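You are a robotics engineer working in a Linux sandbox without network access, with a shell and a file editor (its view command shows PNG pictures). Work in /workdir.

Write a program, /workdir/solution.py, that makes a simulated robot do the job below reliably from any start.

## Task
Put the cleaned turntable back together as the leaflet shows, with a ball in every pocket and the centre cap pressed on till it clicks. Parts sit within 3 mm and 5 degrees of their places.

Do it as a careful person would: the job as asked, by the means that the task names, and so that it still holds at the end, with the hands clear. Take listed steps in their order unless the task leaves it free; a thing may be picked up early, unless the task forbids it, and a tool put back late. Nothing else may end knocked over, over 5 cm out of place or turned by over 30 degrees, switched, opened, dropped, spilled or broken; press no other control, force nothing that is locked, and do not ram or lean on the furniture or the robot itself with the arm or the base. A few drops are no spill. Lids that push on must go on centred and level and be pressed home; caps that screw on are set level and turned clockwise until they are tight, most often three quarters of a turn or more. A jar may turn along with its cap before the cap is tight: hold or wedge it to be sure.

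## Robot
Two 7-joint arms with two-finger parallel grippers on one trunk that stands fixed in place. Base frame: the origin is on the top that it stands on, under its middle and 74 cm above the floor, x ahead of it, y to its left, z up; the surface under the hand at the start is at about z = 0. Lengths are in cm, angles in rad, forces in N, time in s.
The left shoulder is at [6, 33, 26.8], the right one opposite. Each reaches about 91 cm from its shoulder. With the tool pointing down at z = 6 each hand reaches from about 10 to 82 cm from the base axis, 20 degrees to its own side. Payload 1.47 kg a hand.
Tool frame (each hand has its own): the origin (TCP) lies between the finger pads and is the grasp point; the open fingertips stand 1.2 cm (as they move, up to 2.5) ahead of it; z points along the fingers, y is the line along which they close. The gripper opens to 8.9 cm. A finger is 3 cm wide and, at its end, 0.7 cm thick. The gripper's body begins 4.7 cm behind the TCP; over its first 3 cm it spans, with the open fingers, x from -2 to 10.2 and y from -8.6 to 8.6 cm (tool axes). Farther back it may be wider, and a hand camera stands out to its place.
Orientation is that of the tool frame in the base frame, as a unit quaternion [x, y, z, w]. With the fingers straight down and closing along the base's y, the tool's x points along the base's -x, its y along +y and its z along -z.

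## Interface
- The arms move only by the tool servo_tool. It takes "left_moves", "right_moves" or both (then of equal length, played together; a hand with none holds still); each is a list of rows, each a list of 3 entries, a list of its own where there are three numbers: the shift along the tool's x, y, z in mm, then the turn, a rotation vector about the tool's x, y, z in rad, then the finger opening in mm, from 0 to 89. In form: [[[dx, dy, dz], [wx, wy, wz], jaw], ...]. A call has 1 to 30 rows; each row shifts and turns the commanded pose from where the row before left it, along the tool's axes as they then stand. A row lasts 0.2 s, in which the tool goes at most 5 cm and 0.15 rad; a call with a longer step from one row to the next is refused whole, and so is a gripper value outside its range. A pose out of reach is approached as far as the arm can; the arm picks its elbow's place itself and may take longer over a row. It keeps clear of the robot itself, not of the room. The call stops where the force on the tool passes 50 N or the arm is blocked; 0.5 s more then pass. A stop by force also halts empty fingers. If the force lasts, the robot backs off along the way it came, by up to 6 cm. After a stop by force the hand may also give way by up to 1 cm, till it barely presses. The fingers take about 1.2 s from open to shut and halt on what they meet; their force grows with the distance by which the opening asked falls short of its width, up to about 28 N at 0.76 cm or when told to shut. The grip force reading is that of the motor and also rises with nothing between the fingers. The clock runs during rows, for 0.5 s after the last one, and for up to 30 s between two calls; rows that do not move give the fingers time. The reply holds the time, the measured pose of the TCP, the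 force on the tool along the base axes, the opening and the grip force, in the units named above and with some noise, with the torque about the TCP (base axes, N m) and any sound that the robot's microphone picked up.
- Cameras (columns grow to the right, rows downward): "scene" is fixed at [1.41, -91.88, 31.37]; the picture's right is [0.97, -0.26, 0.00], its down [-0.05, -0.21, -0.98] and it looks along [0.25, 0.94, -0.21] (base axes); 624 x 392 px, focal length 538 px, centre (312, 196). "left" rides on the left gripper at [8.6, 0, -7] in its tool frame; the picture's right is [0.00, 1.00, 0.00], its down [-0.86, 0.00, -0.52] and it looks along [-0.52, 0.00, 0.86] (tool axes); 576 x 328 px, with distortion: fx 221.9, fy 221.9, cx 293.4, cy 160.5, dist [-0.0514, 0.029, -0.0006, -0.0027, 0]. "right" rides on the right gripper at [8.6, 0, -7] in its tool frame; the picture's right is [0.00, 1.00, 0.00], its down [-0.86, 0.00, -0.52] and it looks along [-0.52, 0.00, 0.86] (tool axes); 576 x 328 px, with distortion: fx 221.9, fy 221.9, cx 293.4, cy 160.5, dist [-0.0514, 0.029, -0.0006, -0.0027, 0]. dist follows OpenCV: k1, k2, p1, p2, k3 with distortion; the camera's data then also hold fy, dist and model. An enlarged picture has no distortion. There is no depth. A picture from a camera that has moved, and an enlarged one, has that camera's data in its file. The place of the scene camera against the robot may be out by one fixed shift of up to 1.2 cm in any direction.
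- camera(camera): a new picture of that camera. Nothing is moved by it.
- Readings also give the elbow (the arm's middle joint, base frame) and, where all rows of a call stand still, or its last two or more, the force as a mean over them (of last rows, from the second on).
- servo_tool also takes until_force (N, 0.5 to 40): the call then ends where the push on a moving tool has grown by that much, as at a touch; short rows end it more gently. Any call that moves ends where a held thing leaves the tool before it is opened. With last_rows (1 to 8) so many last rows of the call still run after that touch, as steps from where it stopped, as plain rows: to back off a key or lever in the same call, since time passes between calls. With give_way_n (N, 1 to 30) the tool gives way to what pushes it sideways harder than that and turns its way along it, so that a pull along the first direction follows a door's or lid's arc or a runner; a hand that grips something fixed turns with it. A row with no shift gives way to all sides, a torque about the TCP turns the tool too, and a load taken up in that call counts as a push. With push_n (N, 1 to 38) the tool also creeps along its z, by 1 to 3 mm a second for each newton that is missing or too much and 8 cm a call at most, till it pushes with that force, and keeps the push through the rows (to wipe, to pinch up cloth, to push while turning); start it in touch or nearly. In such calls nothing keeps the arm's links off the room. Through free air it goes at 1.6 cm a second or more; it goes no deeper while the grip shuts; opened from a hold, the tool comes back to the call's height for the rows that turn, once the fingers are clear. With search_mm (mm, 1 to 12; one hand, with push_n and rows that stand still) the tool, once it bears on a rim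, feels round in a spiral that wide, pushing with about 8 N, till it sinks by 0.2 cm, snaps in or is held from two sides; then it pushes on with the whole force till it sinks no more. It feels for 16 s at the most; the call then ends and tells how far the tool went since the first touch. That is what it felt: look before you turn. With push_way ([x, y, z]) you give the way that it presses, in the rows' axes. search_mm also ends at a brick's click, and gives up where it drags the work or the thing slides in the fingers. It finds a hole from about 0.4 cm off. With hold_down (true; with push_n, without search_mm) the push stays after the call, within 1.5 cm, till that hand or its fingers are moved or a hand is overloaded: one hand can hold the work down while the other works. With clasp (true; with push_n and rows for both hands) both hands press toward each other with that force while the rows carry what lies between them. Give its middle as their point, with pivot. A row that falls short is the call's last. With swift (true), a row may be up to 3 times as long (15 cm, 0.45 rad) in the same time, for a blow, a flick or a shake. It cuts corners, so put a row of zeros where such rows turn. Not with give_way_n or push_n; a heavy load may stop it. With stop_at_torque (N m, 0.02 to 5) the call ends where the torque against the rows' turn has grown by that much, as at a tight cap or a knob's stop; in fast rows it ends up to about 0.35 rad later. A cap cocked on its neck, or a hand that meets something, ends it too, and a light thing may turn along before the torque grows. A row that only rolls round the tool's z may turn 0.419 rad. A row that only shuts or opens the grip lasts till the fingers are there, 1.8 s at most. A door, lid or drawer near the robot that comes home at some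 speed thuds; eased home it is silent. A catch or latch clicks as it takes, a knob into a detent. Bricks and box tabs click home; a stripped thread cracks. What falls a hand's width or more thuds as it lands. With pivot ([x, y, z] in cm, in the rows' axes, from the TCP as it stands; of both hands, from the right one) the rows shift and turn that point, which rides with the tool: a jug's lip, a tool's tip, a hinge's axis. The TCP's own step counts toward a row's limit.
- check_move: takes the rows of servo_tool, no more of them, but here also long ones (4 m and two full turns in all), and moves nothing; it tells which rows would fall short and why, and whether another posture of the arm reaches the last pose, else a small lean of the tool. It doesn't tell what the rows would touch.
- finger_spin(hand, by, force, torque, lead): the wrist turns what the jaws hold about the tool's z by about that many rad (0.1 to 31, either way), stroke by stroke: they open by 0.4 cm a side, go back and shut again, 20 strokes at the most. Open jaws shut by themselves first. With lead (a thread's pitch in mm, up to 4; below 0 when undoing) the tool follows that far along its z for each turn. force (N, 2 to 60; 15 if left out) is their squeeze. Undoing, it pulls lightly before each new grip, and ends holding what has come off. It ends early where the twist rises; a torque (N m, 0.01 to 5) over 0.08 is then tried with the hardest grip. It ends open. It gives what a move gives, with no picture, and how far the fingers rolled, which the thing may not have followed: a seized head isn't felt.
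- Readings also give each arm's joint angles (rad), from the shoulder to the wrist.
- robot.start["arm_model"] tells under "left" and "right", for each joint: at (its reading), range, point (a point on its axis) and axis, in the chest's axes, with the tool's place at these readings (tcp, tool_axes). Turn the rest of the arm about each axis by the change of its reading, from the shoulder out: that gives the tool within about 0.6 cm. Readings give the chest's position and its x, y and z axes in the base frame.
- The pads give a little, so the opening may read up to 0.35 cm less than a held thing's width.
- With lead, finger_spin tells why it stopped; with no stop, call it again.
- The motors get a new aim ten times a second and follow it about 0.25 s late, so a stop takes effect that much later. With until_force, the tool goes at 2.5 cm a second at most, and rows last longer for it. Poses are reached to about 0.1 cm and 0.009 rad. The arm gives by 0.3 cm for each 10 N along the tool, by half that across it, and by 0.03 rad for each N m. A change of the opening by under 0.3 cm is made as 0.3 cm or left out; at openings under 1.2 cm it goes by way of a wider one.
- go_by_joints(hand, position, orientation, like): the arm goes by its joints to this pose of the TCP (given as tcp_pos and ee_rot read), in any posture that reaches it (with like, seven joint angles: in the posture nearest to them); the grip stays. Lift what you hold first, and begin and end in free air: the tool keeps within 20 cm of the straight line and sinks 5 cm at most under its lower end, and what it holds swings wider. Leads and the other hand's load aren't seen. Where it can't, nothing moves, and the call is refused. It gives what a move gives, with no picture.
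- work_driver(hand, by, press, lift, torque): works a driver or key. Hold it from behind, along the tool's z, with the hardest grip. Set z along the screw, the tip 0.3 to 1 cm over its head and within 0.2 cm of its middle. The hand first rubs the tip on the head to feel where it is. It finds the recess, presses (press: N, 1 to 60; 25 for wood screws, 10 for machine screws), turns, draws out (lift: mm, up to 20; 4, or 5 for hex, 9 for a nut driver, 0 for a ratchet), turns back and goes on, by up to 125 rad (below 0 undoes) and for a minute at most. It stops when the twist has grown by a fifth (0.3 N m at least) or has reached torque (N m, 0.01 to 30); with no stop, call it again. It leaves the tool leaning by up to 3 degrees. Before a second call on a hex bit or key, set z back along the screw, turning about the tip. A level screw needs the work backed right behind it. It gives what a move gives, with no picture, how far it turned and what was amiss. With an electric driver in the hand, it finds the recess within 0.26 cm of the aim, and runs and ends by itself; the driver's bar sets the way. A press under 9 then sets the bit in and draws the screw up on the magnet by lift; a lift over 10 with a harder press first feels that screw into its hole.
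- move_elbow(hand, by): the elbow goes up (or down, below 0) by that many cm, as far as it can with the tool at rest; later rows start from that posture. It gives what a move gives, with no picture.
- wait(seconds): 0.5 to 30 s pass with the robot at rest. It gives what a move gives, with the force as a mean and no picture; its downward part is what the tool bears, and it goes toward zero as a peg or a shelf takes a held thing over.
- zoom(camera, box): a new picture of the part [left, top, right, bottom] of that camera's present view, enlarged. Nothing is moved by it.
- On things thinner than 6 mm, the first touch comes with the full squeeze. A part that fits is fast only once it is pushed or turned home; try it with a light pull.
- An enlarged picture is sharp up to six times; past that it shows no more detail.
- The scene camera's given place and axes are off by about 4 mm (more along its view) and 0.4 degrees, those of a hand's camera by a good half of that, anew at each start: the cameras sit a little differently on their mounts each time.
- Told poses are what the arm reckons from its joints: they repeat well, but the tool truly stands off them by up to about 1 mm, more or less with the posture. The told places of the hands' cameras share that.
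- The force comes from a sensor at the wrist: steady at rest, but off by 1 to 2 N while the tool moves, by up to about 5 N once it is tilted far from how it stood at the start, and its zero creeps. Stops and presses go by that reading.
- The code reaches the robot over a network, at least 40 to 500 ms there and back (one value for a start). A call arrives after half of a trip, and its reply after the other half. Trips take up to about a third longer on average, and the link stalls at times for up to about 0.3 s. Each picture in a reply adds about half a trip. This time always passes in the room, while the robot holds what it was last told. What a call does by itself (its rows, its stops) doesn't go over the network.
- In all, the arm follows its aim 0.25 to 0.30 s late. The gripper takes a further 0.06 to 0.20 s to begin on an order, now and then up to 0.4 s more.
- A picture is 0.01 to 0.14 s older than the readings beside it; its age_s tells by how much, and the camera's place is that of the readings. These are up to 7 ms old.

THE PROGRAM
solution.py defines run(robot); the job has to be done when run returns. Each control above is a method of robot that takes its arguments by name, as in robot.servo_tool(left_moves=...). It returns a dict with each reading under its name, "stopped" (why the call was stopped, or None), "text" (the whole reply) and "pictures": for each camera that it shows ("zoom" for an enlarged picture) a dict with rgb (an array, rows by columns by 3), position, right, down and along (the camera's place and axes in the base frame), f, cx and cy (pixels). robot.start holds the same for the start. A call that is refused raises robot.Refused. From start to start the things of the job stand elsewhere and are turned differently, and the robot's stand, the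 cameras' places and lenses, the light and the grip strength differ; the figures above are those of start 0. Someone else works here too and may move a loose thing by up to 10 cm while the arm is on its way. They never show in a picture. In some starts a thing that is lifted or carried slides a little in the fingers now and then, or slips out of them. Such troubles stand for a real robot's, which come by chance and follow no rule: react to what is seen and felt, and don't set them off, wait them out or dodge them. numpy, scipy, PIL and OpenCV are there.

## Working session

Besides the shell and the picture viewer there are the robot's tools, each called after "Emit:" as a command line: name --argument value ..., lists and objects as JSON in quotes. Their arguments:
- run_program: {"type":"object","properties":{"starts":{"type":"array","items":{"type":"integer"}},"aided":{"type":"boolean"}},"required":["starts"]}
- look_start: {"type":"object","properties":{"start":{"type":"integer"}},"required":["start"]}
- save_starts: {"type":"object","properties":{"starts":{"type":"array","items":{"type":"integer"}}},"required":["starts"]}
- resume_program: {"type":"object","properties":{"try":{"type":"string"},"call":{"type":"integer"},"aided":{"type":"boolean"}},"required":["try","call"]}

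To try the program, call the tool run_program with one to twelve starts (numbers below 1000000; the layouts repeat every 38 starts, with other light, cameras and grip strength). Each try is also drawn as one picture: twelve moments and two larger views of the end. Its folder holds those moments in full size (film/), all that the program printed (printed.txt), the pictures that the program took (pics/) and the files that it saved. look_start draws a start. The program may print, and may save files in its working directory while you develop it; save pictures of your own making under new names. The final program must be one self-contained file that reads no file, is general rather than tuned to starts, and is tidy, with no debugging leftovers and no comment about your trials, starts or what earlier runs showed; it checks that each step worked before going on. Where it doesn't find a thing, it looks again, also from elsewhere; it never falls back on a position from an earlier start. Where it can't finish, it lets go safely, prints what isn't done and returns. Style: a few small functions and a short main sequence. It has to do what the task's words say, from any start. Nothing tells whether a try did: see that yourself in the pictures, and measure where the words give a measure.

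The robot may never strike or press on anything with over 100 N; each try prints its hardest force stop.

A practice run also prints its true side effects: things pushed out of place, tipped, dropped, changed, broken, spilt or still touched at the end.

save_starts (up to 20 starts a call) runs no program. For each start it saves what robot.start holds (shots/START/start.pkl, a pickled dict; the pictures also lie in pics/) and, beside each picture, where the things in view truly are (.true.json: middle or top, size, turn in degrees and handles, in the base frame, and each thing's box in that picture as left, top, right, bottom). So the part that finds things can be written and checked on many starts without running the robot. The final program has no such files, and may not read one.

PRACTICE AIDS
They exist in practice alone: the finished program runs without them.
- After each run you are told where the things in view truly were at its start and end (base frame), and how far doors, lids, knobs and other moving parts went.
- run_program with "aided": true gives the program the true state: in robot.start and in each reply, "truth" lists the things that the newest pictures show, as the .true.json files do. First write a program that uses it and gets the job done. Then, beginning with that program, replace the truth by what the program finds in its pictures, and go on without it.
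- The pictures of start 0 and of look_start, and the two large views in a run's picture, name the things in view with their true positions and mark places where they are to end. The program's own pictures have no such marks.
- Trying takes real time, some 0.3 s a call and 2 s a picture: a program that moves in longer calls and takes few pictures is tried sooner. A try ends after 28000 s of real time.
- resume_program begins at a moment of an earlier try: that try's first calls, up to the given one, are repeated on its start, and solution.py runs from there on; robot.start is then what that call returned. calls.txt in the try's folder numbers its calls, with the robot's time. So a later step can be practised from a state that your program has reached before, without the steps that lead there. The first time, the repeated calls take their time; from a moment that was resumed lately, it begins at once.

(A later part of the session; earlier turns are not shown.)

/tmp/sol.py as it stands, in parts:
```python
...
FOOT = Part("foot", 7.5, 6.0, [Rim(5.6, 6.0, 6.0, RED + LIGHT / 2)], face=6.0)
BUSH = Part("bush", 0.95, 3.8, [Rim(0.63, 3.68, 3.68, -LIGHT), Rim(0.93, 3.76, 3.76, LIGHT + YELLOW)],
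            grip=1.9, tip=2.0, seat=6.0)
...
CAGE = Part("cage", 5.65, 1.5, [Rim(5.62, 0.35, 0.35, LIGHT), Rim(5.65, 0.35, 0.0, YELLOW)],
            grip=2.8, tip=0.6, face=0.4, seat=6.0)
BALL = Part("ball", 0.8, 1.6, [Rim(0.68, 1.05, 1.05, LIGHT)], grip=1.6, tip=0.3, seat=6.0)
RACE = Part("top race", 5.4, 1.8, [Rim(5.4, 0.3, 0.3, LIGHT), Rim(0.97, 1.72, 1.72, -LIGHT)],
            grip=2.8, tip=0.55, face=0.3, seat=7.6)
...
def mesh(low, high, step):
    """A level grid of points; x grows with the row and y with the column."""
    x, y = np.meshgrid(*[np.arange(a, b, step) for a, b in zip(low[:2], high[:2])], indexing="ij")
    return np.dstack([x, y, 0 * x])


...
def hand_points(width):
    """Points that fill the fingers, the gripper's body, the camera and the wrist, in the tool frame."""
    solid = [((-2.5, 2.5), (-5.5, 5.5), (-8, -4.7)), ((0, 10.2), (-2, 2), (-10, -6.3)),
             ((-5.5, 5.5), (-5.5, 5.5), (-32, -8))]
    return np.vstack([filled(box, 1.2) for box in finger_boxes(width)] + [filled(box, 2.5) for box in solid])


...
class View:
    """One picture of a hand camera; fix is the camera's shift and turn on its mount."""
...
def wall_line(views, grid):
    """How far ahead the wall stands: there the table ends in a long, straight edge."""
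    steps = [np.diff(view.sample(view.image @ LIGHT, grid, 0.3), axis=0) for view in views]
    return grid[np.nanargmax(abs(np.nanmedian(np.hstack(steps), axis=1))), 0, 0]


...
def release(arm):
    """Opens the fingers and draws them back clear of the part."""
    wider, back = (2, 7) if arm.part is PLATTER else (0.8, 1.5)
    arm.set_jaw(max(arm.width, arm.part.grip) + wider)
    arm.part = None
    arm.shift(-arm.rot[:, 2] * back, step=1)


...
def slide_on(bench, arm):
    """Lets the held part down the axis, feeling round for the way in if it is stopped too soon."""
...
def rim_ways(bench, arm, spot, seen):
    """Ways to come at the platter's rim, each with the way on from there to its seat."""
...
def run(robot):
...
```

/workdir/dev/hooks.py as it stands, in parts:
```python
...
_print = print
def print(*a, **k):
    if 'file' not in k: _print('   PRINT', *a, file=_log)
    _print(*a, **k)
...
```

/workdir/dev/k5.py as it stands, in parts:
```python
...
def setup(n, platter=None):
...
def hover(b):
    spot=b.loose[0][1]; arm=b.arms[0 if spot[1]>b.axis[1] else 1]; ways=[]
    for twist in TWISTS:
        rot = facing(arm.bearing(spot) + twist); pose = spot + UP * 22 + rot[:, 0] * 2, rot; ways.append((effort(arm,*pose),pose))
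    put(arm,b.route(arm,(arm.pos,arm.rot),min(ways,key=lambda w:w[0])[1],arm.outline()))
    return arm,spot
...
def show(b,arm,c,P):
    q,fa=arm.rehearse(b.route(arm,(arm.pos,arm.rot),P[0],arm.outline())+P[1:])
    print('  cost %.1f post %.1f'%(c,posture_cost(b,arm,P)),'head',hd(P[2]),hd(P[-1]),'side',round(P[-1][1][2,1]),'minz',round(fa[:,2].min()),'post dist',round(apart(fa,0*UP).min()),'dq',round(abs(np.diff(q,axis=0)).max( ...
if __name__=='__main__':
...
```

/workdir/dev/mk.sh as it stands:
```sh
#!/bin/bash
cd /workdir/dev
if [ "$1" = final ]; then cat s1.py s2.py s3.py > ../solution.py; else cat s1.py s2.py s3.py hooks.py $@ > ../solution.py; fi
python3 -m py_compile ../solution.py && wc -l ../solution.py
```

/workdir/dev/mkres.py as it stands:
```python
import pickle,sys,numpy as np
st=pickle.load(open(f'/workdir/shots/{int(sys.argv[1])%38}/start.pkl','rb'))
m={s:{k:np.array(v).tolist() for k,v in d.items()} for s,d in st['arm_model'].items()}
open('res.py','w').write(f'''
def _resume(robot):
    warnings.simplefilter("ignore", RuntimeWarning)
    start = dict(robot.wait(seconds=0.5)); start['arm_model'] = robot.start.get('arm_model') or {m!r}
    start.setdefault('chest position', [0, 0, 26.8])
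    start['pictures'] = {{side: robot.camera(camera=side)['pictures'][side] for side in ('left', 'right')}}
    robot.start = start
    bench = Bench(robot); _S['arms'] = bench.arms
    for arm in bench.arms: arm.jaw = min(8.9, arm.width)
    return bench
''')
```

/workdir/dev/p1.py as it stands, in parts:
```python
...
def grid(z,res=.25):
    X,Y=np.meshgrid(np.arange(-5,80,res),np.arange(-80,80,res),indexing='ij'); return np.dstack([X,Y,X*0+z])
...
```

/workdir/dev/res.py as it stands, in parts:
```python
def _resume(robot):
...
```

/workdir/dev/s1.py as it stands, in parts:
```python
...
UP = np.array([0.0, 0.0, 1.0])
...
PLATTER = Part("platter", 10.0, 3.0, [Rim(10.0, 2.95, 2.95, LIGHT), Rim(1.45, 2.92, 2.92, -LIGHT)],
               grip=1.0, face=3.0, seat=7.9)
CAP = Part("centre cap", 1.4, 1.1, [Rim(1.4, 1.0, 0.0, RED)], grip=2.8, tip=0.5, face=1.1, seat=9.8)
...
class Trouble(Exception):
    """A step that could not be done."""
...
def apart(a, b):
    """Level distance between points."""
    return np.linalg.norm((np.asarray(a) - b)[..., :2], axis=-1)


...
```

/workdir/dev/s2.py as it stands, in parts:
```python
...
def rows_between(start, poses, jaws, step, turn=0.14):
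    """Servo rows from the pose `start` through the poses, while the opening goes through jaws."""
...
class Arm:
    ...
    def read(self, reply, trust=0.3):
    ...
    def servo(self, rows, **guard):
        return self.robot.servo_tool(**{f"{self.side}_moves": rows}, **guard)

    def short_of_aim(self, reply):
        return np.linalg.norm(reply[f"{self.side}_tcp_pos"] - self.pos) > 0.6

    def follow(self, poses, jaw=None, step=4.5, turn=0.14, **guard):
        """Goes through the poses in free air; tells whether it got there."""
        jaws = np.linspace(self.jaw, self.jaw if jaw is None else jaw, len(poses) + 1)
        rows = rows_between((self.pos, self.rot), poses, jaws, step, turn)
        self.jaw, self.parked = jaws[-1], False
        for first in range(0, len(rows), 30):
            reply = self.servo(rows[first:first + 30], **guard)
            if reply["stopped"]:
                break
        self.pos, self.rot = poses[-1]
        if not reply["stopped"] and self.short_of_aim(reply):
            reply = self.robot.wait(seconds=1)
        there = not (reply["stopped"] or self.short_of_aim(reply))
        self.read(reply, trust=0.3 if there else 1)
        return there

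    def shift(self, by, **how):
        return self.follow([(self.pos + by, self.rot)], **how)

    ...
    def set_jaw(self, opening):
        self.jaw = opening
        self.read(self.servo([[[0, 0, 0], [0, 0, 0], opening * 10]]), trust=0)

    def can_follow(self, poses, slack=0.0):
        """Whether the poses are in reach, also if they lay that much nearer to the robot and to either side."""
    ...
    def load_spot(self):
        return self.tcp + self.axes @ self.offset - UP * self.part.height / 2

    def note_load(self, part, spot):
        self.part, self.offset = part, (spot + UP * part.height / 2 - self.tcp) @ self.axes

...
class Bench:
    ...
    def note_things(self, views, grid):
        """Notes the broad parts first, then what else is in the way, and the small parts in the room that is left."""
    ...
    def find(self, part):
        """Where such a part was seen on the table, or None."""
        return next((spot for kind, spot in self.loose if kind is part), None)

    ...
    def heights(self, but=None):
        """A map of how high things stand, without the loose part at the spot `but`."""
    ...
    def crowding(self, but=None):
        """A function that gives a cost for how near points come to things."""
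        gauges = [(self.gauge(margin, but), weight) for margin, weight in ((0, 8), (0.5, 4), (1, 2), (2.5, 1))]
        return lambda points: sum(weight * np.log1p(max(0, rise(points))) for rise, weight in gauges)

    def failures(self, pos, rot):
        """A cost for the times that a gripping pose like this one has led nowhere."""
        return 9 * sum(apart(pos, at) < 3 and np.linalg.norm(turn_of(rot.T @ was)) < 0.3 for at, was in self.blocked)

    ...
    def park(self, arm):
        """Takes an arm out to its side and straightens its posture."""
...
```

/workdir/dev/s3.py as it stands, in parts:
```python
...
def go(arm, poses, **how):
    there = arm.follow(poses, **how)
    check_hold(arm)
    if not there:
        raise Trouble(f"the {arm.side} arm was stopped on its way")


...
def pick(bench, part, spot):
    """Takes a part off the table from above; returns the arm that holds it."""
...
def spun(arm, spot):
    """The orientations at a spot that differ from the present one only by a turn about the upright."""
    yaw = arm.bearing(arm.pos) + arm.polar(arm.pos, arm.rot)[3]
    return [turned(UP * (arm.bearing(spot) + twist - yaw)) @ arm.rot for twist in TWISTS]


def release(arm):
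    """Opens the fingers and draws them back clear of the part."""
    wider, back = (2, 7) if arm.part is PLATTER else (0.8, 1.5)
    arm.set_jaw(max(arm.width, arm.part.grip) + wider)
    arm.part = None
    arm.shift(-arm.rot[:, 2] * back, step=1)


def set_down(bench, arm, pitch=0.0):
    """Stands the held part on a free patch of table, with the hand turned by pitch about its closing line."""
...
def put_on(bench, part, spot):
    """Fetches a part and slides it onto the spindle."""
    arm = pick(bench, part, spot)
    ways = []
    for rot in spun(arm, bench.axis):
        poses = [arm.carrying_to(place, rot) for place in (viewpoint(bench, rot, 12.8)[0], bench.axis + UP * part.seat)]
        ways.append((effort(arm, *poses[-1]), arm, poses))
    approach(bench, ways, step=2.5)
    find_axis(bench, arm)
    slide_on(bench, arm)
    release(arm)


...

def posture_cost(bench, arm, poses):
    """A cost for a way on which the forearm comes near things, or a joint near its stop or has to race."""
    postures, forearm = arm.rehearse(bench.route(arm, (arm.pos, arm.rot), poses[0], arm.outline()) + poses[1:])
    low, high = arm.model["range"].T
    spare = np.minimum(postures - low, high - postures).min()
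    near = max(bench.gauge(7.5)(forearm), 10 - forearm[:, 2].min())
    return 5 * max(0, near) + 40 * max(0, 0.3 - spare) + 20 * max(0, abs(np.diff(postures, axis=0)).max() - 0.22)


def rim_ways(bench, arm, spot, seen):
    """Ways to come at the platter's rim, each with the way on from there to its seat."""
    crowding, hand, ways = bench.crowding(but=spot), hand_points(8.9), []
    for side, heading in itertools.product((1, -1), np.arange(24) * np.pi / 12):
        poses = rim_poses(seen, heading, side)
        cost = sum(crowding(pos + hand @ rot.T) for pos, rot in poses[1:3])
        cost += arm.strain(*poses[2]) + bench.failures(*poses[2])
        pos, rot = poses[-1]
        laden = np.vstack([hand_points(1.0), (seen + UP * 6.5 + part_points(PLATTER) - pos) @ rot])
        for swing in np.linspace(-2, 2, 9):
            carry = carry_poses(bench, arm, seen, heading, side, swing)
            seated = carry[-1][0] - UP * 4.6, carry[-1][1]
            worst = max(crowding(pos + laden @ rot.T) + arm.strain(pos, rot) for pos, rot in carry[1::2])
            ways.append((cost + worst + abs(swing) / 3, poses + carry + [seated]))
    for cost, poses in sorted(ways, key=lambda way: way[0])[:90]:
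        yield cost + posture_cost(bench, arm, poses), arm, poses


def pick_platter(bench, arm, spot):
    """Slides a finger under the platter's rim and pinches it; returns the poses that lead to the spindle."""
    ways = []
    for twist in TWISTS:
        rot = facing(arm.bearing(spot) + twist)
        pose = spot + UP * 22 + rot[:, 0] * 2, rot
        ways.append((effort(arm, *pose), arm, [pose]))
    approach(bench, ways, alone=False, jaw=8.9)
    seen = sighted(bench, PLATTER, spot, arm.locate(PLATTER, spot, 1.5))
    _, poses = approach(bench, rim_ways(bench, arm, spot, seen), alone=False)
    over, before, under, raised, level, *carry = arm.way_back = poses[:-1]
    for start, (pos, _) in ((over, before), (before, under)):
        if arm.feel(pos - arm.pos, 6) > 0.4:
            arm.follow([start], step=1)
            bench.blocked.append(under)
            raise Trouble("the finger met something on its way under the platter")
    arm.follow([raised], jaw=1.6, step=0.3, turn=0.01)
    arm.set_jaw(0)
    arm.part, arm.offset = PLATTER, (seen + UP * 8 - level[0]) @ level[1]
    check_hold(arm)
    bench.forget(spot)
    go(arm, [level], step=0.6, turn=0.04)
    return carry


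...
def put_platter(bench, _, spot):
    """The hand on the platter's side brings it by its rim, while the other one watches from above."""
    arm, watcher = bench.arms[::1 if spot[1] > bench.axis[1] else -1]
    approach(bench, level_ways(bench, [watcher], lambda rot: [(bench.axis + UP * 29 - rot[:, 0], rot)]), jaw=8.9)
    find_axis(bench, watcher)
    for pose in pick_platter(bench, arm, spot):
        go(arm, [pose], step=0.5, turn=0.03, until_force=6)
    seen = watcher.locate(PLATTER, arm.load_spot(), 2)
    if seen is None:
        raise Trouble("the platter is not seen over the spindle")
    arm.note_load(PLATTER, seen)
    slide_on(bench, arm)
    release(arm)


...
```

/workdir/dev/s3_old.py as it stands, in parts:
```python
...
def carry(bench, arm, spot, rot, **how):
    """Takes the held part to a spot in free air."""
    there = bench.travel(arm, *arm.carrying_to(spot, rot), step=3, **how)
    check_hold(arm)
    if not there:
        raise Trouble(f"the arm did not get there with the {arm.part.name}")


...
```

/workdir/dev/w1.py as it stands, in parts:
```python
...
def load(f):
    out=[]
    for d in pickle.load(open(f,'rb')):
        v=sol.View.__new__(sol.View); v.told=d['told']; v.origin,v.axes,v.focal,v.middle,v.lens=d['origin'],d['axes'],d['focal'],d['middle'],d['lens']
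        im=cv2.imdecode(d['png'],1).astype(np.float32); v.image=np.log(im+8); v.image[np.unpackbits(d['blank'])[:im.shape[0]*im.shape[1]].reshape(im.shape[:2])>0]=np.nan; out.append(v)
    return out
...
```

```bash
cd /workdir/dev; cat > k6.py <<'E'
import sys; args=sys.argv[1:]; __name__='x'
exec(open('k5.py').read())
def views_of(f):
    out=[]
    for d in pickle.load(open(f,'rb')):
        v=View.__new__(View); v.told,v.origin,v.axes,v.focal,v.middle,v.lens=[d[k] for k in ('told','origin','axes','focal','middle','lens')]
        v.image=np.log(cv2.imdecode(d['png'],1).astype(np.float32)+8)
        v.image[np.unpackbits(d['blank'])[:v.image[...,0].size].reshape(v.image.shape[:2])>0]=np.nan
        out.append(v)
    return out
def real(run,k):
    n=int(run.split('start')[1])%38; b=setup(n); views=views_of(f'../runs/{run}/survey{k}.pkl')
    b.wall = wall_line(views, b.grid[b.grid[:, 0, 0] > 50]); b.mounted=[FOOT,BUSH,CAGE,RACE]+[BALL]*8
    b.note_things(views, mesh(b.LOW,b.HIGH,b.STEP/2)); return b
if len(args)==3:
    b=real(args[0],args[1]); print(b.wall,[(p.name,s) for p,s in b.loose])
    arm,spot=hover(b); W=sorted(rim_ways(b,arm,spot,spot),key=lambda w:w[0])
    for c,_,P in W[:int(args[2])]:
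        show(b,arm,c,P); print('      crowd',[round(b.crowding(but=spot)(p+hand_points(8.9)@r.T),1) for p,r in P[1:3]], P[1][0], P[1][0]-32*P[1][1][:,2])
    cv2.imwrite('/tmp/m.png', cv2.resize(cv2.applyColorMap((np.maximum(b.heights(), -2) * 8 + 16).astype(np.uint8), cv2.COLORMAP_JET)[::-1, ::-1],None,fx=3,fy=3,interpolation=0))
E
python3 k6.py 045_start204 4 12
```

```text
74.5 [('platter', array([47. , 35.8,  0. ])), ('centre cap', array([15.2,  1. ,  0. ]))]
  cost 2.9 post 2.1 head 0.79 -0.21 side -1 minz 16 post dist 6 dq 0.29 q [-0.5 -0.7  2.3  2.6 -1.4  1.1  1.4]
      crowd [np.float64(0.0), np.float64(0.0)] [39.6 28.3  5.7] [18.6  7.4 17.7]
  cost 3.8 post 2.1 head 0.79 0.29 side -1 minz 16 post dist 1 dq 0.29 q [-0.8 -0.9  2.4  2.1 -0.9  1.3  1. ]
      crowd [np.float64(0.0), np.float64(0.0)] [39.6 28.3  5.7] [18.6  7.4 17.7]
  cost 8.0 post 2.1 head 1.05 0.05 side -1 minz 16 post dist 2 dq 0.2 q [ 0.8  0.9  0.9  2.3 -1.7  2.2  1.3]
      crowd [np.float64(2.2), np.float64(1.1)] [41.8 26.7  5.7] [26.9  1.  17.7]
  cost 8.1 post 4.9 head -0.52 -1.52 side 1 minz 16 post dist 28 dq 0.21 q [ 0.   0.4  0.   2.7  1.7  1.5 -1.5]
      crowd [np.float64(0.0), np.float64(0.0)] [37.9 41.   5.7] [12.2 55.8 17.7]
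  cost 8.5 post 3.0 head -2.09 -2.09 side 1 minz 15 post dist 33 dq 0.37 q [-0.3  0.7  0.4  2.1  1.   1.5 -1.1]
      crowd [np.float64(3.1), np.float64(0.0)] [52.2 44.8  5.7] [67.1 70.5 17.7]
  cost 8.7 post 4.9 head -0.52 -2.02 side 1 minz 16 post dist 28 dq 0.21 q [ 0.1  0.6  0.   2.2  1.2  1.7 -1.2]
      crowd [np.float64(0.0), np.float64(0.0)] [37.9 41.   5.7] [12.2 55.8 17.7]
  cost 11.1 post 3.0 head -2.09 -2.09 side -1 minz 15 post dist 33 dq 0.37 q [-0.2  0.7  0.3  2.1  1.1  1.5  2. ]
      crowd [np.float64(3.1), np.float64(0.0)] [52.2 44.8  5.7] [67.1 70.5 17.7]
  cost 11.1 post 5.6 head -2.09 -1.59 side 1 minz 15 post dist 33 dq 0.5 q [-0.4  0.5  0.4  2.6  1.5  1.4 -1.5]
      crowd [np.float64(3.1), np.float64(0.0)] [52.2 44.8  5.7] [67.1 70.5 17.7]
  cost 11.4 post 5.4 head 1.05 -0.45 side -1 minz 16 post dist 10 dq 0.24 q [ 0.6  0.7  0.9  2.9 -2.2  2.1  1.4]
      crowd [np.float64(2.2), np.float64(1.1)] [41.8 26.7  5.7] [26.9  1.  17.7]
  cost 11.7 post 6.3 head -1.57 -2.07 side 1 minz 16 post dist 33 dq 0.13 q [-0.3  0.7  0.4  2.1  1.1  1.5 -1.1]
      crowd [np.float64(3.0), np.float64(1.8)] [47.  46.2  5.7] [47.  75.9 17.7]
  cost 13.4 post 5.6 head -2.09 -1.59 side -1 minz 15 post dist 33 dq 0.5 q [-0.3  0.5  0.4  2.6  1.6  1.4  1.7]
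      crowd [np.float64(3.1), np.float64(0.0)] [52.2 44.8  5.7] [67.1 70.5 17.7]
  cost 15.2 post 6.5 head -1.57 -2.07 side -1 minz 16 post dist 33 dq 0.17 q [-0.3  0.7  0.4  2.1  1.1  1.5  2. ]
      crowd [np.float64(3.0), np.float64(1.8)] [47.  46.2  5.7] [47.  75.9 17.7]<string>:336: RuntimeWarning: All-NaN axis encountered
```

View /tmp/m.png

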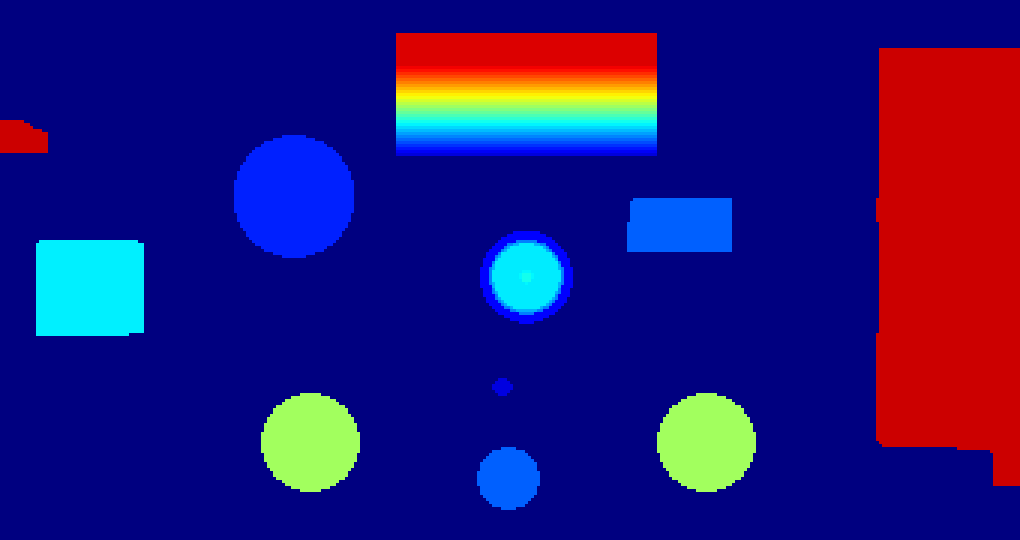

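```bash
cd /workdir; for f in runs/03[6-9]_*/log.txt runs/04*/log.txt; do awk -v f=$f '/HELD centre cap/{l=$NF; getline; getline; getline; a=$0; getline; b=$0; s=(b ~ /push<slide_on/)?"SEARCH":"direct"; print l, s}' $f; done | awk '{l=$1<0?-$1:$1; printf "%.1f %s\n", l, $2}' | sort | uniq -c; grep -l "cap does not go on" runs/03[6-9]_*/log.txt runs/04*/log.txt; grep -h "PRINT Once" runs/03[89]_*/log.txt runs/04[01]*/log.txt | sort | uniq -c
```

```text
     14 -0.0 direct
      2 0.0 SEARCH
     10 0.0 direct
      2 0.2 SEARCH
      8 0.2 direct
      1 0.6 direct
      3 0.7 SEARCH
      2 0.7 direct
runs/038_start41/log.txt
runs/040_start114/log.txt
runs/045_start203/log.txt
      1    PRINT Once more, as no more pockets are filled than before.
      6    PRINT Once more, as the ball does not go into its pocket.
      3    PRINT Once more, as the ball is not where it was seen.
      1    PRINT Once more, as the bush has slipped.
      1    PRINT Once more, as the cage has slipped.
      2    PRINT Once more, as the centre cap does not go on.
      1    PRINT Once more, as the fallen bush is not where it was seen.
      1    PRINT Once more, as the fingers did not close on the cage.
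      1    PRINT Once more, as the fingers did not close on the centre cap.
      1    PRINT Once more, as the fingers did not close on the top race.
      1    PRINT Once more, as the fingers do not get down round the ball.
     15    PRINT Once more, as the left arm was stopped on its way.
      1    PRINT Once more, as the platter has slipped.
      3    PRINT Once more, as the right arm was stopped on its way.
      2    PRINT Once more, as the top race has slipped.
      2    PRINT Once more, as the turntable is not where it was seen.
```

```bash
cd /workdir/dev; cat ed.py; cp s1.py s1_v7.py; cp s2.py s2_v7.py; cp s3.py s3_v7.py; python3 - <<'E'
def sub(f,a,b):
    s=open(f).read(); assert s.count(a)==1,(f,a,s.count(a)); open(f,'w').write(s.replace(a,b))
sub('s2.py','''    def short_of_aim(self, reply):
        return np.linalg.norm(reply[f"{self.side}_tcp_pos"] - self.pos) > 0.6
''','''    def short_of(self, pose, reply):
        return np.linalg.norm(reply[f"{self.side}_tcp_pos"] - pose[0]) > 0.6
''')
sub('s2.py','''        self.pos, self.rot = poses[-1]
        if not reply["stopped"] and self.short_of_aim(reply):
            reply = self.robot.wait(seconds=1)
        there = not (reply["stopped"] or self.short_of_aim(reply))
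''','''        if not reply["stopped"] and self.short_of(poses[-1], reply):
            self.read(self.robot.wait(seconds=1), trust=1)
            reply = self.servo(rows_between((self.pos, self.rot), poses[-1:], [self.jaw] * 2, 0.5)[:4], until_force=4)
        self.pos, self.rot = poses[-1]
        there = not (reply["stopped"] or self.short_of(poses[-1], reply))
''')
sub('s3.py','''    """Opens the fingers and draws them back clear of the part."""
    wider, back = (2, 7) if arm.part is PLATTER else (0.8, 1.5)
    arm.set_jaw(max(arm.width, arm.part.grip) + wider)
    arm.part = None
    arm.shift(-arm.rot[:, 2] * back, step=1)
''','''    """Opens the fingers and draws them clear of the part: back, or else sideways off the platter's rim."""
    wider, ways_out = (2, [[0, 0, -7], [12, 0, 0], [-12, 0, 0]]) if arm.part is PLATTER else (0.8, [[0, 0, -1.5]])
    arm.set_jaw(max(arm.width, arm.part.grip) + wider)
    arm.part = None
    for pos in arm.pos + ways_out @ arm.rot.T:
        if arm.follow([(pos, arm.rot)], step=1):
            break
''')
sub('s3.py','''    arm = pick(bench, part, spot)
    ways = []
    for rot in spun(arm, bench.axis):''','''    arm = pick(bench, part, spot)
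    if part is CAP and abs(arm.rot[2, 0]) > 0.6:  # held so steeply, a finger would meet the platter first
        set_down(bench, arm)
        arm = pick(bench, CAP, bench.find(CAP))
    ways = []
    for rot in spun(arm, bench.axis):''')
sub('s3.py','''def posture_cost(bench, arm, poses):
    """A cost for a way on which the forearm comes near things, or a joint near its stop or has to race."""
''','''def seating_poses(pos, rot):
    """From over the spindle: with the platter let down, and with the fingers drawn back from it."""
    return [(pos - UP * 4.6 - rot[:, 2] * back, rot) for back in (0, 7)]


def posture_cost(bench, arm, poses):
    """A cost for a way on which the forearm nears things or the robot's post, or a joint nears its stop or races."""
''')
sub('s3.py','''10 - forearm[:, 2].min())
''','''10 - forearm[:, 2].min(), 6 - apart(forearm, 0).min() / 3)
''')
sub('s3.py','''            seated = carry[-1][0] - UP * 4.6, carry[-1][1]
''','')
sub('s3.py','''            ways.append((cost + worst + abs(swing) / 3, poses + carry + [seated]))
''','''            extra = worst + abs(swing) / 3 + bench.failures(*carry[-1])
            ways.append((cost + extra, poses + carry + seating_poses(*carry[-1])))
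''')
sub('s3.py','arm.way_back = poses[:-1]','arm.way_back = poses[:-2]')
sub('s3.py','''    for pose in pick_platter(bench, arm, spot):
        go(arm, [pose], step=0.5, turn=0.03, until_force=6)
''','''    carry = pick_platter(bench, arm, spot)
    bench.blocked.append(carry[-1])
    for pose in carry:
        go(arm, [pose], step=0.5, turn=0.03, until_force=6)
    if not arm.can_follow(seating_poses(arm.pos, arm.rot), 0.8):
        raise Trouble("the arm is too cramped to let the platter down")
    bench.blocked.pop()
''')
E
sed -i 's/hd(P\[-1\])/hd(P[-2])/' k5.py; python3 k6.py 045_start204 4 8 2>/dev/null | grep -v crowd; python3 k5.py 2 $(seq 0 18) > /tmp/a.txt & python3 k5.py 2 $(seq 19 37) > /tmp/b.txt; wait; cat /tmp/a.txt /tmp/b.txt
```

```text
def sub(path, old, new, count=1):
    s = open(path).read()
    assert old in s, (path, old[:60])
    open(path, 'w').write(s.replace(old, new, count))
def between(path, start, end, new):
    s = open(path).read(); a = s.index(start); b = s.index(end, a)
    open(path, 'w').write(s[:a] + new + s[b:])
74.5 [('platter', array([47. , 35.8,  0. ])), ('centre cap', array([15.2,  1. ,  0. ]))]
  cost 8.1 post 4.9 head -0.52 -1.52 side 1 minz 16 post dist 28 dq 0.21 q [-0.1  0.4 -0.1  2.7  1.5  1.6 -1.5]
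  cost 8.5 post 3.0 head -2.09 -2.09 side 1 minz 15 post dist 33 dq 0.37 q [-0.3  0.8  0.3  2.   0.9  1.6 -1.1]
  cost 8.7 post 4.9 head -0.52 -2.02 side 1 minz 16 post dist 28 dq 0.21 q [-0.   0.7 -0.   2.1  1.1  1.8 -1.2]
  cost 11.1 post 3.0 head -2.09 -2.09 side -1 minz 15 post dist 33 dq 0.37 q [-0.3  0.8  0.3  2.   1.   1.7  2. ]
  cost 11.1 post 5.6 head -2.09 -1.59 side 1 minz 15 post dist 33 dq 0.5 q [-0.5  0.5  0.3  2.6  1.3  1.5 -1.4]
  cost 11.7 post 6.3 head -1.57 -2.07 side 1 minz 16 post dist 33 dq 0.13 q [-0.3  0.8  0.3  2.   1.   1.6 -1.1]
  cost 13.4 post 5.6 head -2.09 -1.59 side -1 minz 15 post dist 33 dq 0.5 q [-0.4  0.4  0.2  2.6  1.3  1.5  1.7]
  cost 15.2 post 6.5 head -1.57 -2.07 side -1 minz 16 post dist 33 dq 0.17 q [-0.4  0.8  0.4  2.   0.9  1.6  2. ]
0 [22.9 10.5] [ 33.6 -13. ] 7 s
  cost 0.5 post 0.0 head -2.09 -2.09 side 1 minz 16 post dist 20 dq 0.14 q [ 0.1  0.8  0.1  1.9  1.2  1.6 -1.1]
  cost 0.5 post 0.0 head -1.83 -1.83 side 1 minz 17 post dist 20 dq 0.14 q [ 0.1  0.6  0.1  2.3  1.5  1.6 -1.3]
1 [35.5 35.3] [33.6 -3. ] 6 s
  cost 0.5 post 0.0 head -2.09 -2.09 side 1 minz 16 post dist 28 dq 0.15 q [-0.1  0.7  0.1  2.   1.   1.7 -1.1]
  cost 0.7 post 0.0 head -2.09 -1.59 side 1 minz 16 post dist 28 dq 0.15 q [-0.2  0.4  0.1  2.6  1.4  1.6 -1.5]
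2 [32.6 49.4] [28.6 12. ] 7 s
  cost 0.9 post 0.0 head -0.52 -1.52 side 1 minz 16 post dist 28 dq 0.22 q [-0.3  0.5 -0.5  2.6  0.9  1.8 -1.6]
  cost 1.0 post 0.0 head -0.52 -2.02 side 1 minz 16 post dist 28 dq 0.22 q [-0.2  0.7 -0.2  2.1  0.8  1.9 -1.4]
3 [24.6 44.7] [33.6 17. ] 7 s
  cost 0.5 post 0.0 head -1.31 -1.31 side 1 minz 16 post dist 24 dq 0.17 q [-0.4  0.5 -0.6  2.6  1.   1.9 -1.6]
  cost 0.6 post 0.0 head -1.05 -1.55 side 1 minz 16 post dist 24 dq 0.2 q [-0.3  0.6 -0.5  2.3  1.   1.9 -1.5]
4 [23.3 53.3] [33.6 17. ] 7 s
  cost 0.6 post 0.0 head -1.05 -1.55 side 1 minz 16 post dist 24 dq 0.18 q [-0.4  0.6 -0.4  2.3  0.9  1.9 -1.5]
  cost 0.8 post 0.0 head -0.79 -1.79 side 1 minz 16 post dist 24 dq 0.22 q [-0.3  0.7 -0.3  2.1  0.9  2.  -1.4]
5 [30.  42.3] [33.6  7. ] 7 s
  cost 0.6 post 0.0 head -1.05 -1.55 side 1 minz 16 post dist 26 dq 0.14 q [-0.2  0.5 -0.3  2.6  1.1  1.7 -1.5]
  cost 0.7 post 0.0 head -2.36 -1.86 side 1 minz 16 post dist 26 dq 0.17 q [-0.2  0.6 -0.1  2.2  1.   1.8 -1.3]
6 [21.   6.8] [ 33.6 -23. ] 6 s
  cost 1.1 post 0.5 head -2.62 -2.12 side 1 minz 16 post dist 18 dq 0.13 q [ 0.1  0.9  0.4  1.8  1.3  1.4 -1. ]
  cost 1.1 post 0.5 head -2.36 -1.86 side 1 minz 16 post dist 18 dq 0.13 q [ 0.1  0.7  0.3  2.2  1.6  1.4 -1.3]
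7 [41.8 50.3] [33.6  7. ] 6 s
  cost 2.1 post 1.1 head -0.26 -1.76 side 1 minz 16 post dist 27 dq 0.22 q [-0.2  0.6 -0.2  2.3  1.1  1.8 -1.4]
  cost 2.4 post 0.0 head -0.52 -1.52 side 1 minz 16 post dist 33 dq 0.16 q [-0.4  0.4 -0.1  2.6  1.1  1.7 -1.5]
8 [39.3 58.7] [33.6 17. ] 6 s
  cost 0.8 post 0.0 head -0.52 -1.52 side 1 minz 16 post dist 35 dq 0.14 q [-0.7  0.5 -0.1  2.4  0.9  1.8 -1.4]
  cost 1.0 post 0.0 head -0.52 -2.02 side 1 minz 16 post dist 35 dq 0.14 q [-0.5  0.8  0.1  1.8  0.7  1.9 -1.2]
9 [42.  42.9] [33.6  7. ] 6 s
  cost 0.9 post 0.0 head -0.52 -1.52 side 1 minz 16 post dist 29 dq 0.2 q [-0.2  0.5 -0.3  2.6  1.1  1.7 -1.5]
  cost 1.0 post 0.0 head -0.52 -2.02 side 1 minz 16 post dist 29 dq 0.2 q [-0.1  0.7 -0.1  2.   0.9  1.9 -1.3]
10 [28.5 27. ] [ 33.6 -13. ] 6 s
  cost 0.6 post 0.0 head -2.36 -1.86 side 1 minz 16 post dist 27 dq 0.15 q [ 0.   0.6  0.1  2.3  1.4  1.5 -1.3]
  cost 0.7 post 0.0 head -2.62 -2.12 side 1 minz 16 post dist 27 dq 0.16 q [ 0.1  0.8  0.2  1.9  1.2  1.6 -1.1]
11 [19.6 48.2] [28.6 12. ] 6 s
  cost 0.8 post 0.0 head -2.36 -1.86 side 1 minz 16 post dist 21 dq 0.16 q [-0.1  0.6 -0.4  2.3  0.9  1.9 -1.5]
  cost 0.9 post 0.0 head -2.62 -2.12 side 1 minz 16 post dist 21 dq 0.16 q [-0.   0.8 -0.4  2.   0.8  2.  -1.4]
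12 [29.9 58.6] [33.6 17. ] 6 s
  cost 0.8 post 0.0 head -0.52 -1.52 side 1 minz 16 post dist 30 dq 0.14 q [-0.6  0.5 -0.2  2.4  0.9  1.8 -1.5]
  cost 1.0 post 0.0 head -0.52 -2.02 side 1 minz 16 post dist 30 dq 0.14 q [-0.4  0.8 -0.1  1.8  0.7  2.  -1.3]
13 [36.7 53.3] [33.6 12. ] 6 s
  cost 0.8 post 0.0 head -0.52 -1.52 side 1 minz 16 post dist 31 dq 0.16 q [-0.5  0.5 -0.2  2.5  1.   1.7 -1.5]
  cost 1.0 post 0.0 head -0.52 -2.02 side 1 minz 16 post dist 31 dq 0.16 q [-0.3  0.8 -0.   1.9  0.8  1.9 -1.3]
14 [46.5 35.5] [33.6 -3. ] 6 s
  cost 0.9 post 0.0 head -1.83 -1.83 side 1 minz 15 post dist 33 dq 0.15 q [-0.4  0.6  0.3  2.3  1.1  1.5 -1.3]
  cost 3.5 post 0.0 head -1.83 -1.83 side -1 minz 15 post dist 33 dq 0.16 q [-0.4  0.6  0.3  2.3  1.1  1.5  1.9]
15 [40.9 45.1] [33.6  7. ] 6 s
  cost 0.8 post 0.0 head -0.52 -1.52 side 1 minz 16 post dist 30 dq 0.19 q [-0.3  0.5 -0.3  2.6  1.1  1.7 -1.5]
  cost 1.0 post 0.0 head -0.52 -2.02 side 1 minz 17 post dist 30 dq 0.19 q [-0.2  0.7 -0.1  2.   0.9  1.9 -1.3]
16 [24.8 49. ] [33.6 12. ] 6 s
  cost 0.6 post 0.0 head -1.05 -1.55 side 1 minz 16 post dist 24 dq 0.18 q [-0.2  0.5 -0.4  2.5  1.   1.8 -1.5]
  cost 0.8 post 0.0 head -2.36 -1.86 side 1 minz 16 post dist 24 dq 0.17 q [-0.2  0.7 -0.3  2.1  0.9  1.9 -1.4]
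17 [18.7 54.1] [33.6 17. ] 5 s
  cost 0.7 post 0.2 head -1.31 -1.31 side 1 minz 16 post dist 22 dq 0.23 q [-0.3  0.5 -0.6  2.6  1.   1.9 -1.6]
  cost 1.0 post 0.0 head -2.62 -2.12 side 1 minz 16 post dist 22 dq 0.16 q [-0.1  0.9 -0.3  1.7  0.8  2.2 -1.4]
18 [34.4 52.5] [33.6 12. ] 6 s
  cost 0.8 post 0.0 head -0.52 -1.52 side 1 minz 16 post dist 30 dq 0.16 q [-0.4  0.5 -0.3  2.5  1.   1.8 -1.5]
  cost 1.0 post 0.0 head -0.52 -2.02 side 1 minz 16 post dist 30 dq 0.16 q [-0.3  0.8 -0.1  1.9  0.8  1.9 -1.3]
19 [42.2 45.4] [33.6  7. ] 7 s
  cost 0.8 post 0.0 head -0.52 -1.52 side 1 minz 17 post dist 30 dq 0.19 q [-0.3  0.5 -0.2  2.6  1.1  1.7 -1.5]
  cost 1.0 post 0.0 head -0.52 -2.02 side 1 minz 17 post dist 30 dq 0.19 q [-0.2  0.7 -0.1  2.   0.9  1.9 -1.3]
20 [21.1 11.5] [ 33.6 -13. ] 6 s
  cost 0.5 post 0.0 head -2.09 -2.09 side 1 minz 16 post dist 20 dq 0.14 q [ 0.1  0.8  0.1  1.9  1.2  1.6 -1.1]
  cost 0.6 post 0.0 head -2.62 -2.12 side 1 minz 16 post dist 20 dq 0.14 q [ 0.   0.8  0.2  1.9  1.2  1.6 -1.1]
21 [25.  44.4] [28.6  7. ] 7 s
  cost 0.7 post 0.0 head -2.36 -1.86 side 1 minz 16 post dist 24 dq 0.17 q [-0.1  0.6 -0.3  2.3  1.   1.8 -1.4]
  cost 0.8 post 0.0 head -2.62 -2.12 side 1 minz 16 post dist 24 dq 0.17 q [-0.1  0.7 -0.2  2.   0.9  1.9 -1.3]
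22 [23.1  7.5] [ 33.6 -23. ] 7 s
  cost 0.6 post 0.0 head -2.62 -2.12 side 1 minz 16 post dist 19 dq 0.13 q [ 0.1  0.9  0.4  1.8  1.2  1.4 -1. ]
  cost 0.6 post 0.0 head -2.36 -1.86 side 1 minz 16 post dist 19 dq 0.13 q [ 0.1  0.7  0.3  2.2  1.6  1.3 -1.2]
23 [27.4 58. ] [33.6 17. ] 7 s
  cost 0.8 post 0.0 head -0.79 -1.79 side 1 minz 16 post dist 29 dq 0.13 q [-0.5  0.7 -0.1  2.1  0.8  1.9 -1.4]
  cost 0.8 post 0.0 head -0.52 -1.52 side 1 minz 16 post dist 29 dq 0.14 q [-0.5  0.6 -0.3  2.4  0.9  1.8 -1.5]
24 [36.4 45.1] [23.6  7. ] 7 s
  cost 0.6 post 0.0 head -1.83 -1.83 side 1 minz 16 post dist 29 dq 0.17 q [-0.4  0.5 -0.   2.5  0.9  1.7 -1.5]
  cost 1.8 post 0.4 head -2.09 -2.09 side 1 minz 16 post dist 29 dq 0.24 q [-0.3  0.6  0.1  2.3  0.8  1.8 -1.3]
25 [26.7 43.6] [33.6 12. ] 6 s
  cost 0.6 post 0.0 head -1.05 -1.55 side 1 minz 16 post dist 25 dq 0.16 q [-0.2  0.5 -0.4  2.5  1.   1.8 -1.5]
  cost 0.7 post 0.0 head -2.36 -1.86 side 1 minz 17 post dist 25 dq 0.17 q [-0.2  0.7 -0.2  2.1  0.9  1.9 -1.4]
26 [22.8 54.8] [33.6 17. ] 6 s
  cost 0.6 post 0.0 head -1.05 -1.55 side 1 minz 16 post dist 25 dq 0.17 q [-0.4  0.6 -0.4  2.3  0.9  1.9 -1.5]
  cost 0.8 post 0.0 head -0.79 -1.79 side 1 minz 16 post dist 25 dq 0.21 q [-0.3  0.7 -0.3  2.1  0.9  2.  -1.4]
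27 [39.3 46. ] [33.6  7. ] 6 s
  cost 0.8 post 0.0 head -0.52 -1.52 side 1 minz 16 post dist 30 dq 0.19 q [-0.2  0.5 -0.3  2.6  1.1  1.7 -1.5]
  cost 1.0 post 0.0 head -0.52 -2.02 side 1 minz 16 post dist 30 dq 0.19 q [-0.2  0.7 -0.1  2.   0.9  1.9 -1.3]
28 [23.4 57.5] [23.6 17. ] 6 s
  cost 1.0 post 0.0 head -0.52 -1.52 side 1 minz 16 post dist 26 dq 0.21 q [-0.5  0.5 -0.5  2.6  0.7  1.8 -1.7]
  cost 1.1 post 0.0 head -0.0 -2.0 side 1 minz 15 post dist 20 dq 0.2 q [ 1.4 -1.2 -2.1  2.3 -0.   1.6 -0.6]
29 [40.6 54.9] [33.6 17. ] 7 s
  cost 0.8 post 0.0 head -0.52 -1.52 side 1 minz 16 post dist 34 dq 0.15 q [-0.7  0.5 -0.1  2.4  0.9  1.8 -1.4]
  cost 1.0 post 0.0 head -0.52 -2.02 side 1 minz 16 post dist 34 dq 0.15 q [-0.5  0.8  0.   1.8  0.7  2.  -1.2]
30 [28.9 48.4] [23.6  7. ] 6 s
  cost 0.7 post 0.0 head -2.09 -2.09 side 1 minz 16 post dist 26 dq 0.18 q [-0.2  0.6 -0.1  2.3  0.8  1.8 -1.4]
  cost 1.2 post 0.0 head -2.36 -1.86 side 1 minz 17 post dist 26 dq 0.2 q [-0.3  0.5 -0.2  2.5  0.9  1.7 -1.5]
31 [30.5 53.5] [33.6 17. ] 6 s
  cost 0.8 post 0.0 head -0.79 -1.79 side 1 minz 17 post dist 28 dq 0.14 q [-0.4  0.7 -0.2  2.1  0.8  1.9 -1.4]
  cost 0.8 post 0.0 head -0.52 -1.52 side 1 minz 16 post dist 28 dq 0.15 q [-0.4  0.6 -0.4  2.4  0.9  1.9 -1.5]
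32 [39.3 50.6] [28.6 12. ] 6 s
  cost 0.9 post 0.0 head -0.52 -1.52 side 1 minz 16 post dist 32 dq 0.17 q [-0.5  0.5 -0.3  2.6  0.9  1.7 -1.6]
  cost 2.7 post 0.0 head -0.52 -2.02 side 1 minz 16 post dist 32 dq 0.17 q [-0.3  0.7 -0.1  2.1  0.8  1.9 -1.3]
33 [34.7 58.8] [33.6 17. ] 6 s
  cost 0.8 post 0.0 head -0.52 -1.52 side 1 minz 16 post dist 33 dq 0.14 q [-0.6  0.5 -0.1  2.4  0.9  1.8 -1.4]
  cost 1.0 post 0.0 head -0.52 -2.02 side 1 minz 16 post dist 33 dq 0.14 q [-0.5  0.8  0.   1.8  0.7  2.  -1.2]
34 [21.9 54. ] [33.6 17. ] 6 s
  cost 0.5 post 0.0 head -1.31 -1.31 side 1 minz 16 post dist 24 dq 0.18 q [-0.4  0.5 -0.5  2.6  1.   1.8 -1.6]
  cost 0.6 post 0.0 head -1.05 -1.55 side 1 minz 16 post dist 24 dq 0.2 q [-0.4  0.6 -0.4  2.3  0.9  1.9 -1.5]
35 [27.5 41.2] [33.6  2. ] 6 s
  cost 0.7 post 0.0 head -2.36 -1.86 side 1 minz 16 post dist 25 dq 0.17 q [-0.1  0.6 -0.1  2.2  1.1  1.8 -1.3]
  cost 0.7 post 0.0 head -2.62 -2.12 side 1 minz 16 post dist 25 dq 0.17 q [-0.   0.8 -0.1  1.9  1.   1.9 -1.2]
36 [28.6 55.7] [33.6 17. ] 6 s
  cost 0.8 post 0.0 head -0.79 -1.79 side 1 minz 16 post dist 28 dq 0.13 q [-0.4  0.7 -0.2  2.1  0.8  1.9 -1.4]
  cost 0.8 post 0.0 head -0.52 -1.52 side 1 minz 16 post dist 28 dq 0.14 q [-0.4  0.6 -0.3  2.4  0.9  1.9 -1.5]
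37 [22.1  4.8] [ 33.6 -23. ] 5 s
  cost 1.4 post 0.8 head -2.62 -2.12 side 1 minz 16 post dist 18 dq 0.13 q [ 0.1  0.9  0.4  1.8  1.2  1.4 -1. ]
  cost 1.4 post 0.8 head -2.36 -1.86 side 1 minz 16 post dist 18 dq 0.13 q [ 0.1  0.7  0.4  2.2  1.6  1.3 -1.3]
```

```bash
cd /workdir/dev; python3 mkres.py 204; cat > t7.py <<'E'

def _run(robot):
    bench = _resume(robot); arm = bench.arms[0]; arm.jaw = 0; arm.part = PLATTER
    bench.axis = np.array([33.65, -2.94, 0]); arm.note_load(PLATTER, np.array([34.36, -2.66, 12.46]))
    for slack in (0, 0.8):
        _print('can seat', slack, arm.can_follow(seating_poses(arm.pos, arm.rot), slack), arm.can_follow(seating_poses(arm.pos, arm.rot)[:1], slack))
    try: slide_on(bench, arm)
    except Trouble as t: _print(t); return
    _print(arm.tcp, arm.load_spot()); release(arm); _print(arm.tcp, apart(arm.tcp, bench.axis))
    bench.mounted = [FOOT, BUSH, CAGE, RACE, PLATTER]; bench.park(arm); _print(arm.tcp)
E
./mk.sh res.py t7.py; sed -n 592,596p ../runs/045_start204/calls.txt
```

```text
1343 ../solution.py
592 1238.8 s servo_tool
593 1241.4 s servo_tool
594 1241.5 s zoom
595 1242.9 s servo_tool
596 1249.4 s servo_tool
```

Emit:
resume_program --try "045_start204" --call 593 --aided true

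```text
start 204: the program ran to its end; ended at 1284 s after 24 calls; force stops 0; side effects: none; picture: runs/046_start204/film.png
truly, at the start (base frame, cm): brass bush middle [5.1, -9.8, 1.9], turned 80.0 degrees; ball cage middle [23.9, -21.1, 0.7], turned 1.0 degrees; steel ball middle [32.9, -20.8, 0.8], turned -119.0 degrees; steel ball middle [45.5, -12.9, 0.8], turned 167.0 degrees; steel ball middle [31.1, -34.0, 0.8], turned -105.0 degrees; steel ball middle [44.6, -43.2, 0.8], turned 176.0 degrees; steel ball middle [22.3, -12.0, 0.8], turned 74.0 degrees; steel ball middle [46.2, -5.3, 0.8], turned -146.0 degrees; steel ball middle [52.4, -26.8, 0.8], turned 15.0 degrees; steel ball middle [50.5, -10.0, 0.8], turned -120.0 degrees; top race middle [37.3, 13.5, 0.9], turned -96.0 degrees; turntable platter middle [46.5, 35.5, 1.5], turned 105.0 degrees; ball holder middle [42.1, -28.5, 0.7], turned -90.0 degrees; leaflet middle [63.5, -3.0, 13.3], turned -90.0 degrees; turntable foot middle [33.6, -3.0, 5.3], turned -90.0 degrees
truly, at the end (base frame, cm): brass bush middle [33.6, -3.0, 7.9], turned 116.0 degrees; ball cage middle [33.7, -2.9, 6.7], turned -5.0 degrees; steel ball middle [30.4, -5.6, 6.8], turned -74.0 degrees; steel ball middle [33.4, -7.2, 6.8], turned -19.0 degrees; steel ball middle [29.4, -2.6, 6.8], turned 153.0 degrees; top race middle [33.7, -3.0, 8.5], turned -104.0 degrees; turntable platter middle [33.6, -3.0, 9.4], turned 78.0 degrees; centre cap middle [15.0, 0.8, 0.6], turned -113.0 degrees; turntable foot middle [33.6, -3.0, 5.3], turned -90.0 degrees; leaflet middle [63.5, -3.0, 13.3], turned -90.0 degrees; ball holder middle [42.1, -28.5, 0.7], turned -90.0 degrees
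can seat 0 False True
can seat 0.8 False False
[24.44 -5.73 10.55] [33.83 -2.9   8.17]
[24.61 -6.54 10.5 ] 9.730447060644233
[ 8.91 74.9  34.  ]
```

```bash
cd /workdir; cut -c1-250 runs/046_start204/log.txt
```

```text
1 t=1242.5 r [33.94, -3.94, 29.02] F [0.0, -0.4, 0.7] w 8.87 g 0.1 _resume  
2 camera left pic 1 _resume
3 camera right pic 2 _resume
4 check l (row 2: the arm would meet the robot's body; short by 6.9 cm
6 check l (row 1: the arm would meet the robot's body; short by 3.5 cm
7 check l (row 1: the arm would meet the robot's body; short by 3.5 cm
8 t=1244.6 l [24.33, -5.71, 14.39] F [0.7, 0.3, -4.6] w 0.99 g 28.1 slide_on  
9 t=1250.9 l [24.29, -5.74, 12.21] F [0.5, 0.1, -4.6] w 0.99 g 27.7 feel<slide_on  
10 t=1263.5 l [24.44, -5.73, 10.55] F [0.6, 0.3, -4.6] w 0.99 g 28.2 push<slide_on  {'the left forearm leant on something, up to 13 N': ''}
11 t=1264.7 l [24.46, -5.72, 10.64] F [0.4, 0.4, -0.1] w 3.01 g 0.0 set_jaw<release  {'the left forearm leant on something, up to 11 N': ''}
12 t=1265.6 l [24.46, -5.73, 10.64] F [0.5, 0.3, 0.0] w 3.01 g 0.1 release  {'the left forearm leant on something, up to 11 N': ''}
13 t=1267.2 r [33.94, -3.94, 29.02] F [0.1, -0.6, 0.5] w 8.87 g 0.0 release  {'the left forearm leant on something, up to 11 N': ''}
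14 t=1268.0 l [24.46, -5.73, 10.64] F [0.5, 0.4, -0.2] w 3.01 g 0.1 release  {'the left forearm leant on something, up to 11 N': ''}
15 t=1270.0 l [25.91, -11.25, 10.45] F [0.4, 0.1, -0.1] w 3.01 g 0.1 release  {'the left forearm leant on something, up to 14 N': ''}
16 t=1271.6 r [33.94, -3.94, 29.02] F [0.0, -0.5, 0.5] w 8.87 g 0.0 release  
17 t=1272.5 l [25.94, -11.23, 10.44] F [0.4, 0.1, 0.0] w 3.01 g 0.1 release  
18 t=1274.3 l [24.61, -6.53, 10.51] F [0.5, 0.3, -0.2] w 3.01 g 0.0 release  
19 t=1275.9 r [33.94, -3.94, 29.02] F [0.0, -0.3, 0.6] w 8.87 g 0.1 release  
20 t=1276.7 l [24.61, -6.54, 10.5] F [0.5, 0.1, -0.1] w 3.01 g 0.1 release  
22 t=1278.9 l [24.43, -6.45, 33.97] F [-1.5, 0.2, -3.0] w 3.07 g 0.0 rise<park  
23 check l (row 2: the arm would meet the other arm; short by 1.2 cm an
24 t=1284.4 l [8.91, 74.9, 34.0] F [0.1, 0.2, 0.1] w 3.01 g 0.0 settle_posture<park  
END 1284.4 calls 24 pics 2
```

```bash
cd /workdir; grep -c "leant" runs/03[6-9]_*/log.txt runs/04*/log.txt | grep -v ":0"; cat runs/03[6-9]_*/log.txt runs/04[0-5]*/log.txt | grep -o "{'.*" | sed 's/[-0-9.]\+/N/g' | sort | uniq -c | sort -rn | head -20; cd dev; python3 - <<'E'
from ed import sub
sub('s3.py','''    """Opens the fingers and draws them clear of the part: back, or else sideways off the platter's rim."""
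    wider, ways_out = (2, [[0, 0, -7], [12, 0, 0], [-12, 0, 0]]) if arm.part is PLATTER else (0.8, [[0, 0, -1.5]])
    arm.set_jaw(max(arm.width, arm.part.grip) + wider)
    arm.part = None
    for pos in arm.pos + ways_out @ arm.rot.T:
        if arm.follow([(pos, arm.rot)], step=1):
            break
''','''    """Opens the fingers and draws them back clear of the part."""
    wider, back = (2, 7) if arm.part is PLATTER else (0.8, 1.5)
    arm.set_jaw(max(arm.width, arm.part.grip) + wider)
    arm.part = None
    arm.shift(-arm.rot[:, 2] * back, step=1)
''')
E
./mk.sh
```

```text
runs/046_start204/log.txt:6
   1171 {'head pan, tilt': [N, N]}
     35 {'heard': 'snap'}
     23 {'the left tool went since the first touch': [N, N, N]}
      5 {'the right tool went since the first touch': [N, N, N]}
      4 {'heard': 'thud'}
      4 {'head pan, tilt': [N, N], 'heard': 'snap'}
      2 {'the left tool went since the first touch': [N, N, N], 'head pan, tilt': [N, N]}
      1 {'head pan, tilt': [N, N], 'heard': 'thud'}
1321 ../solution.py
```

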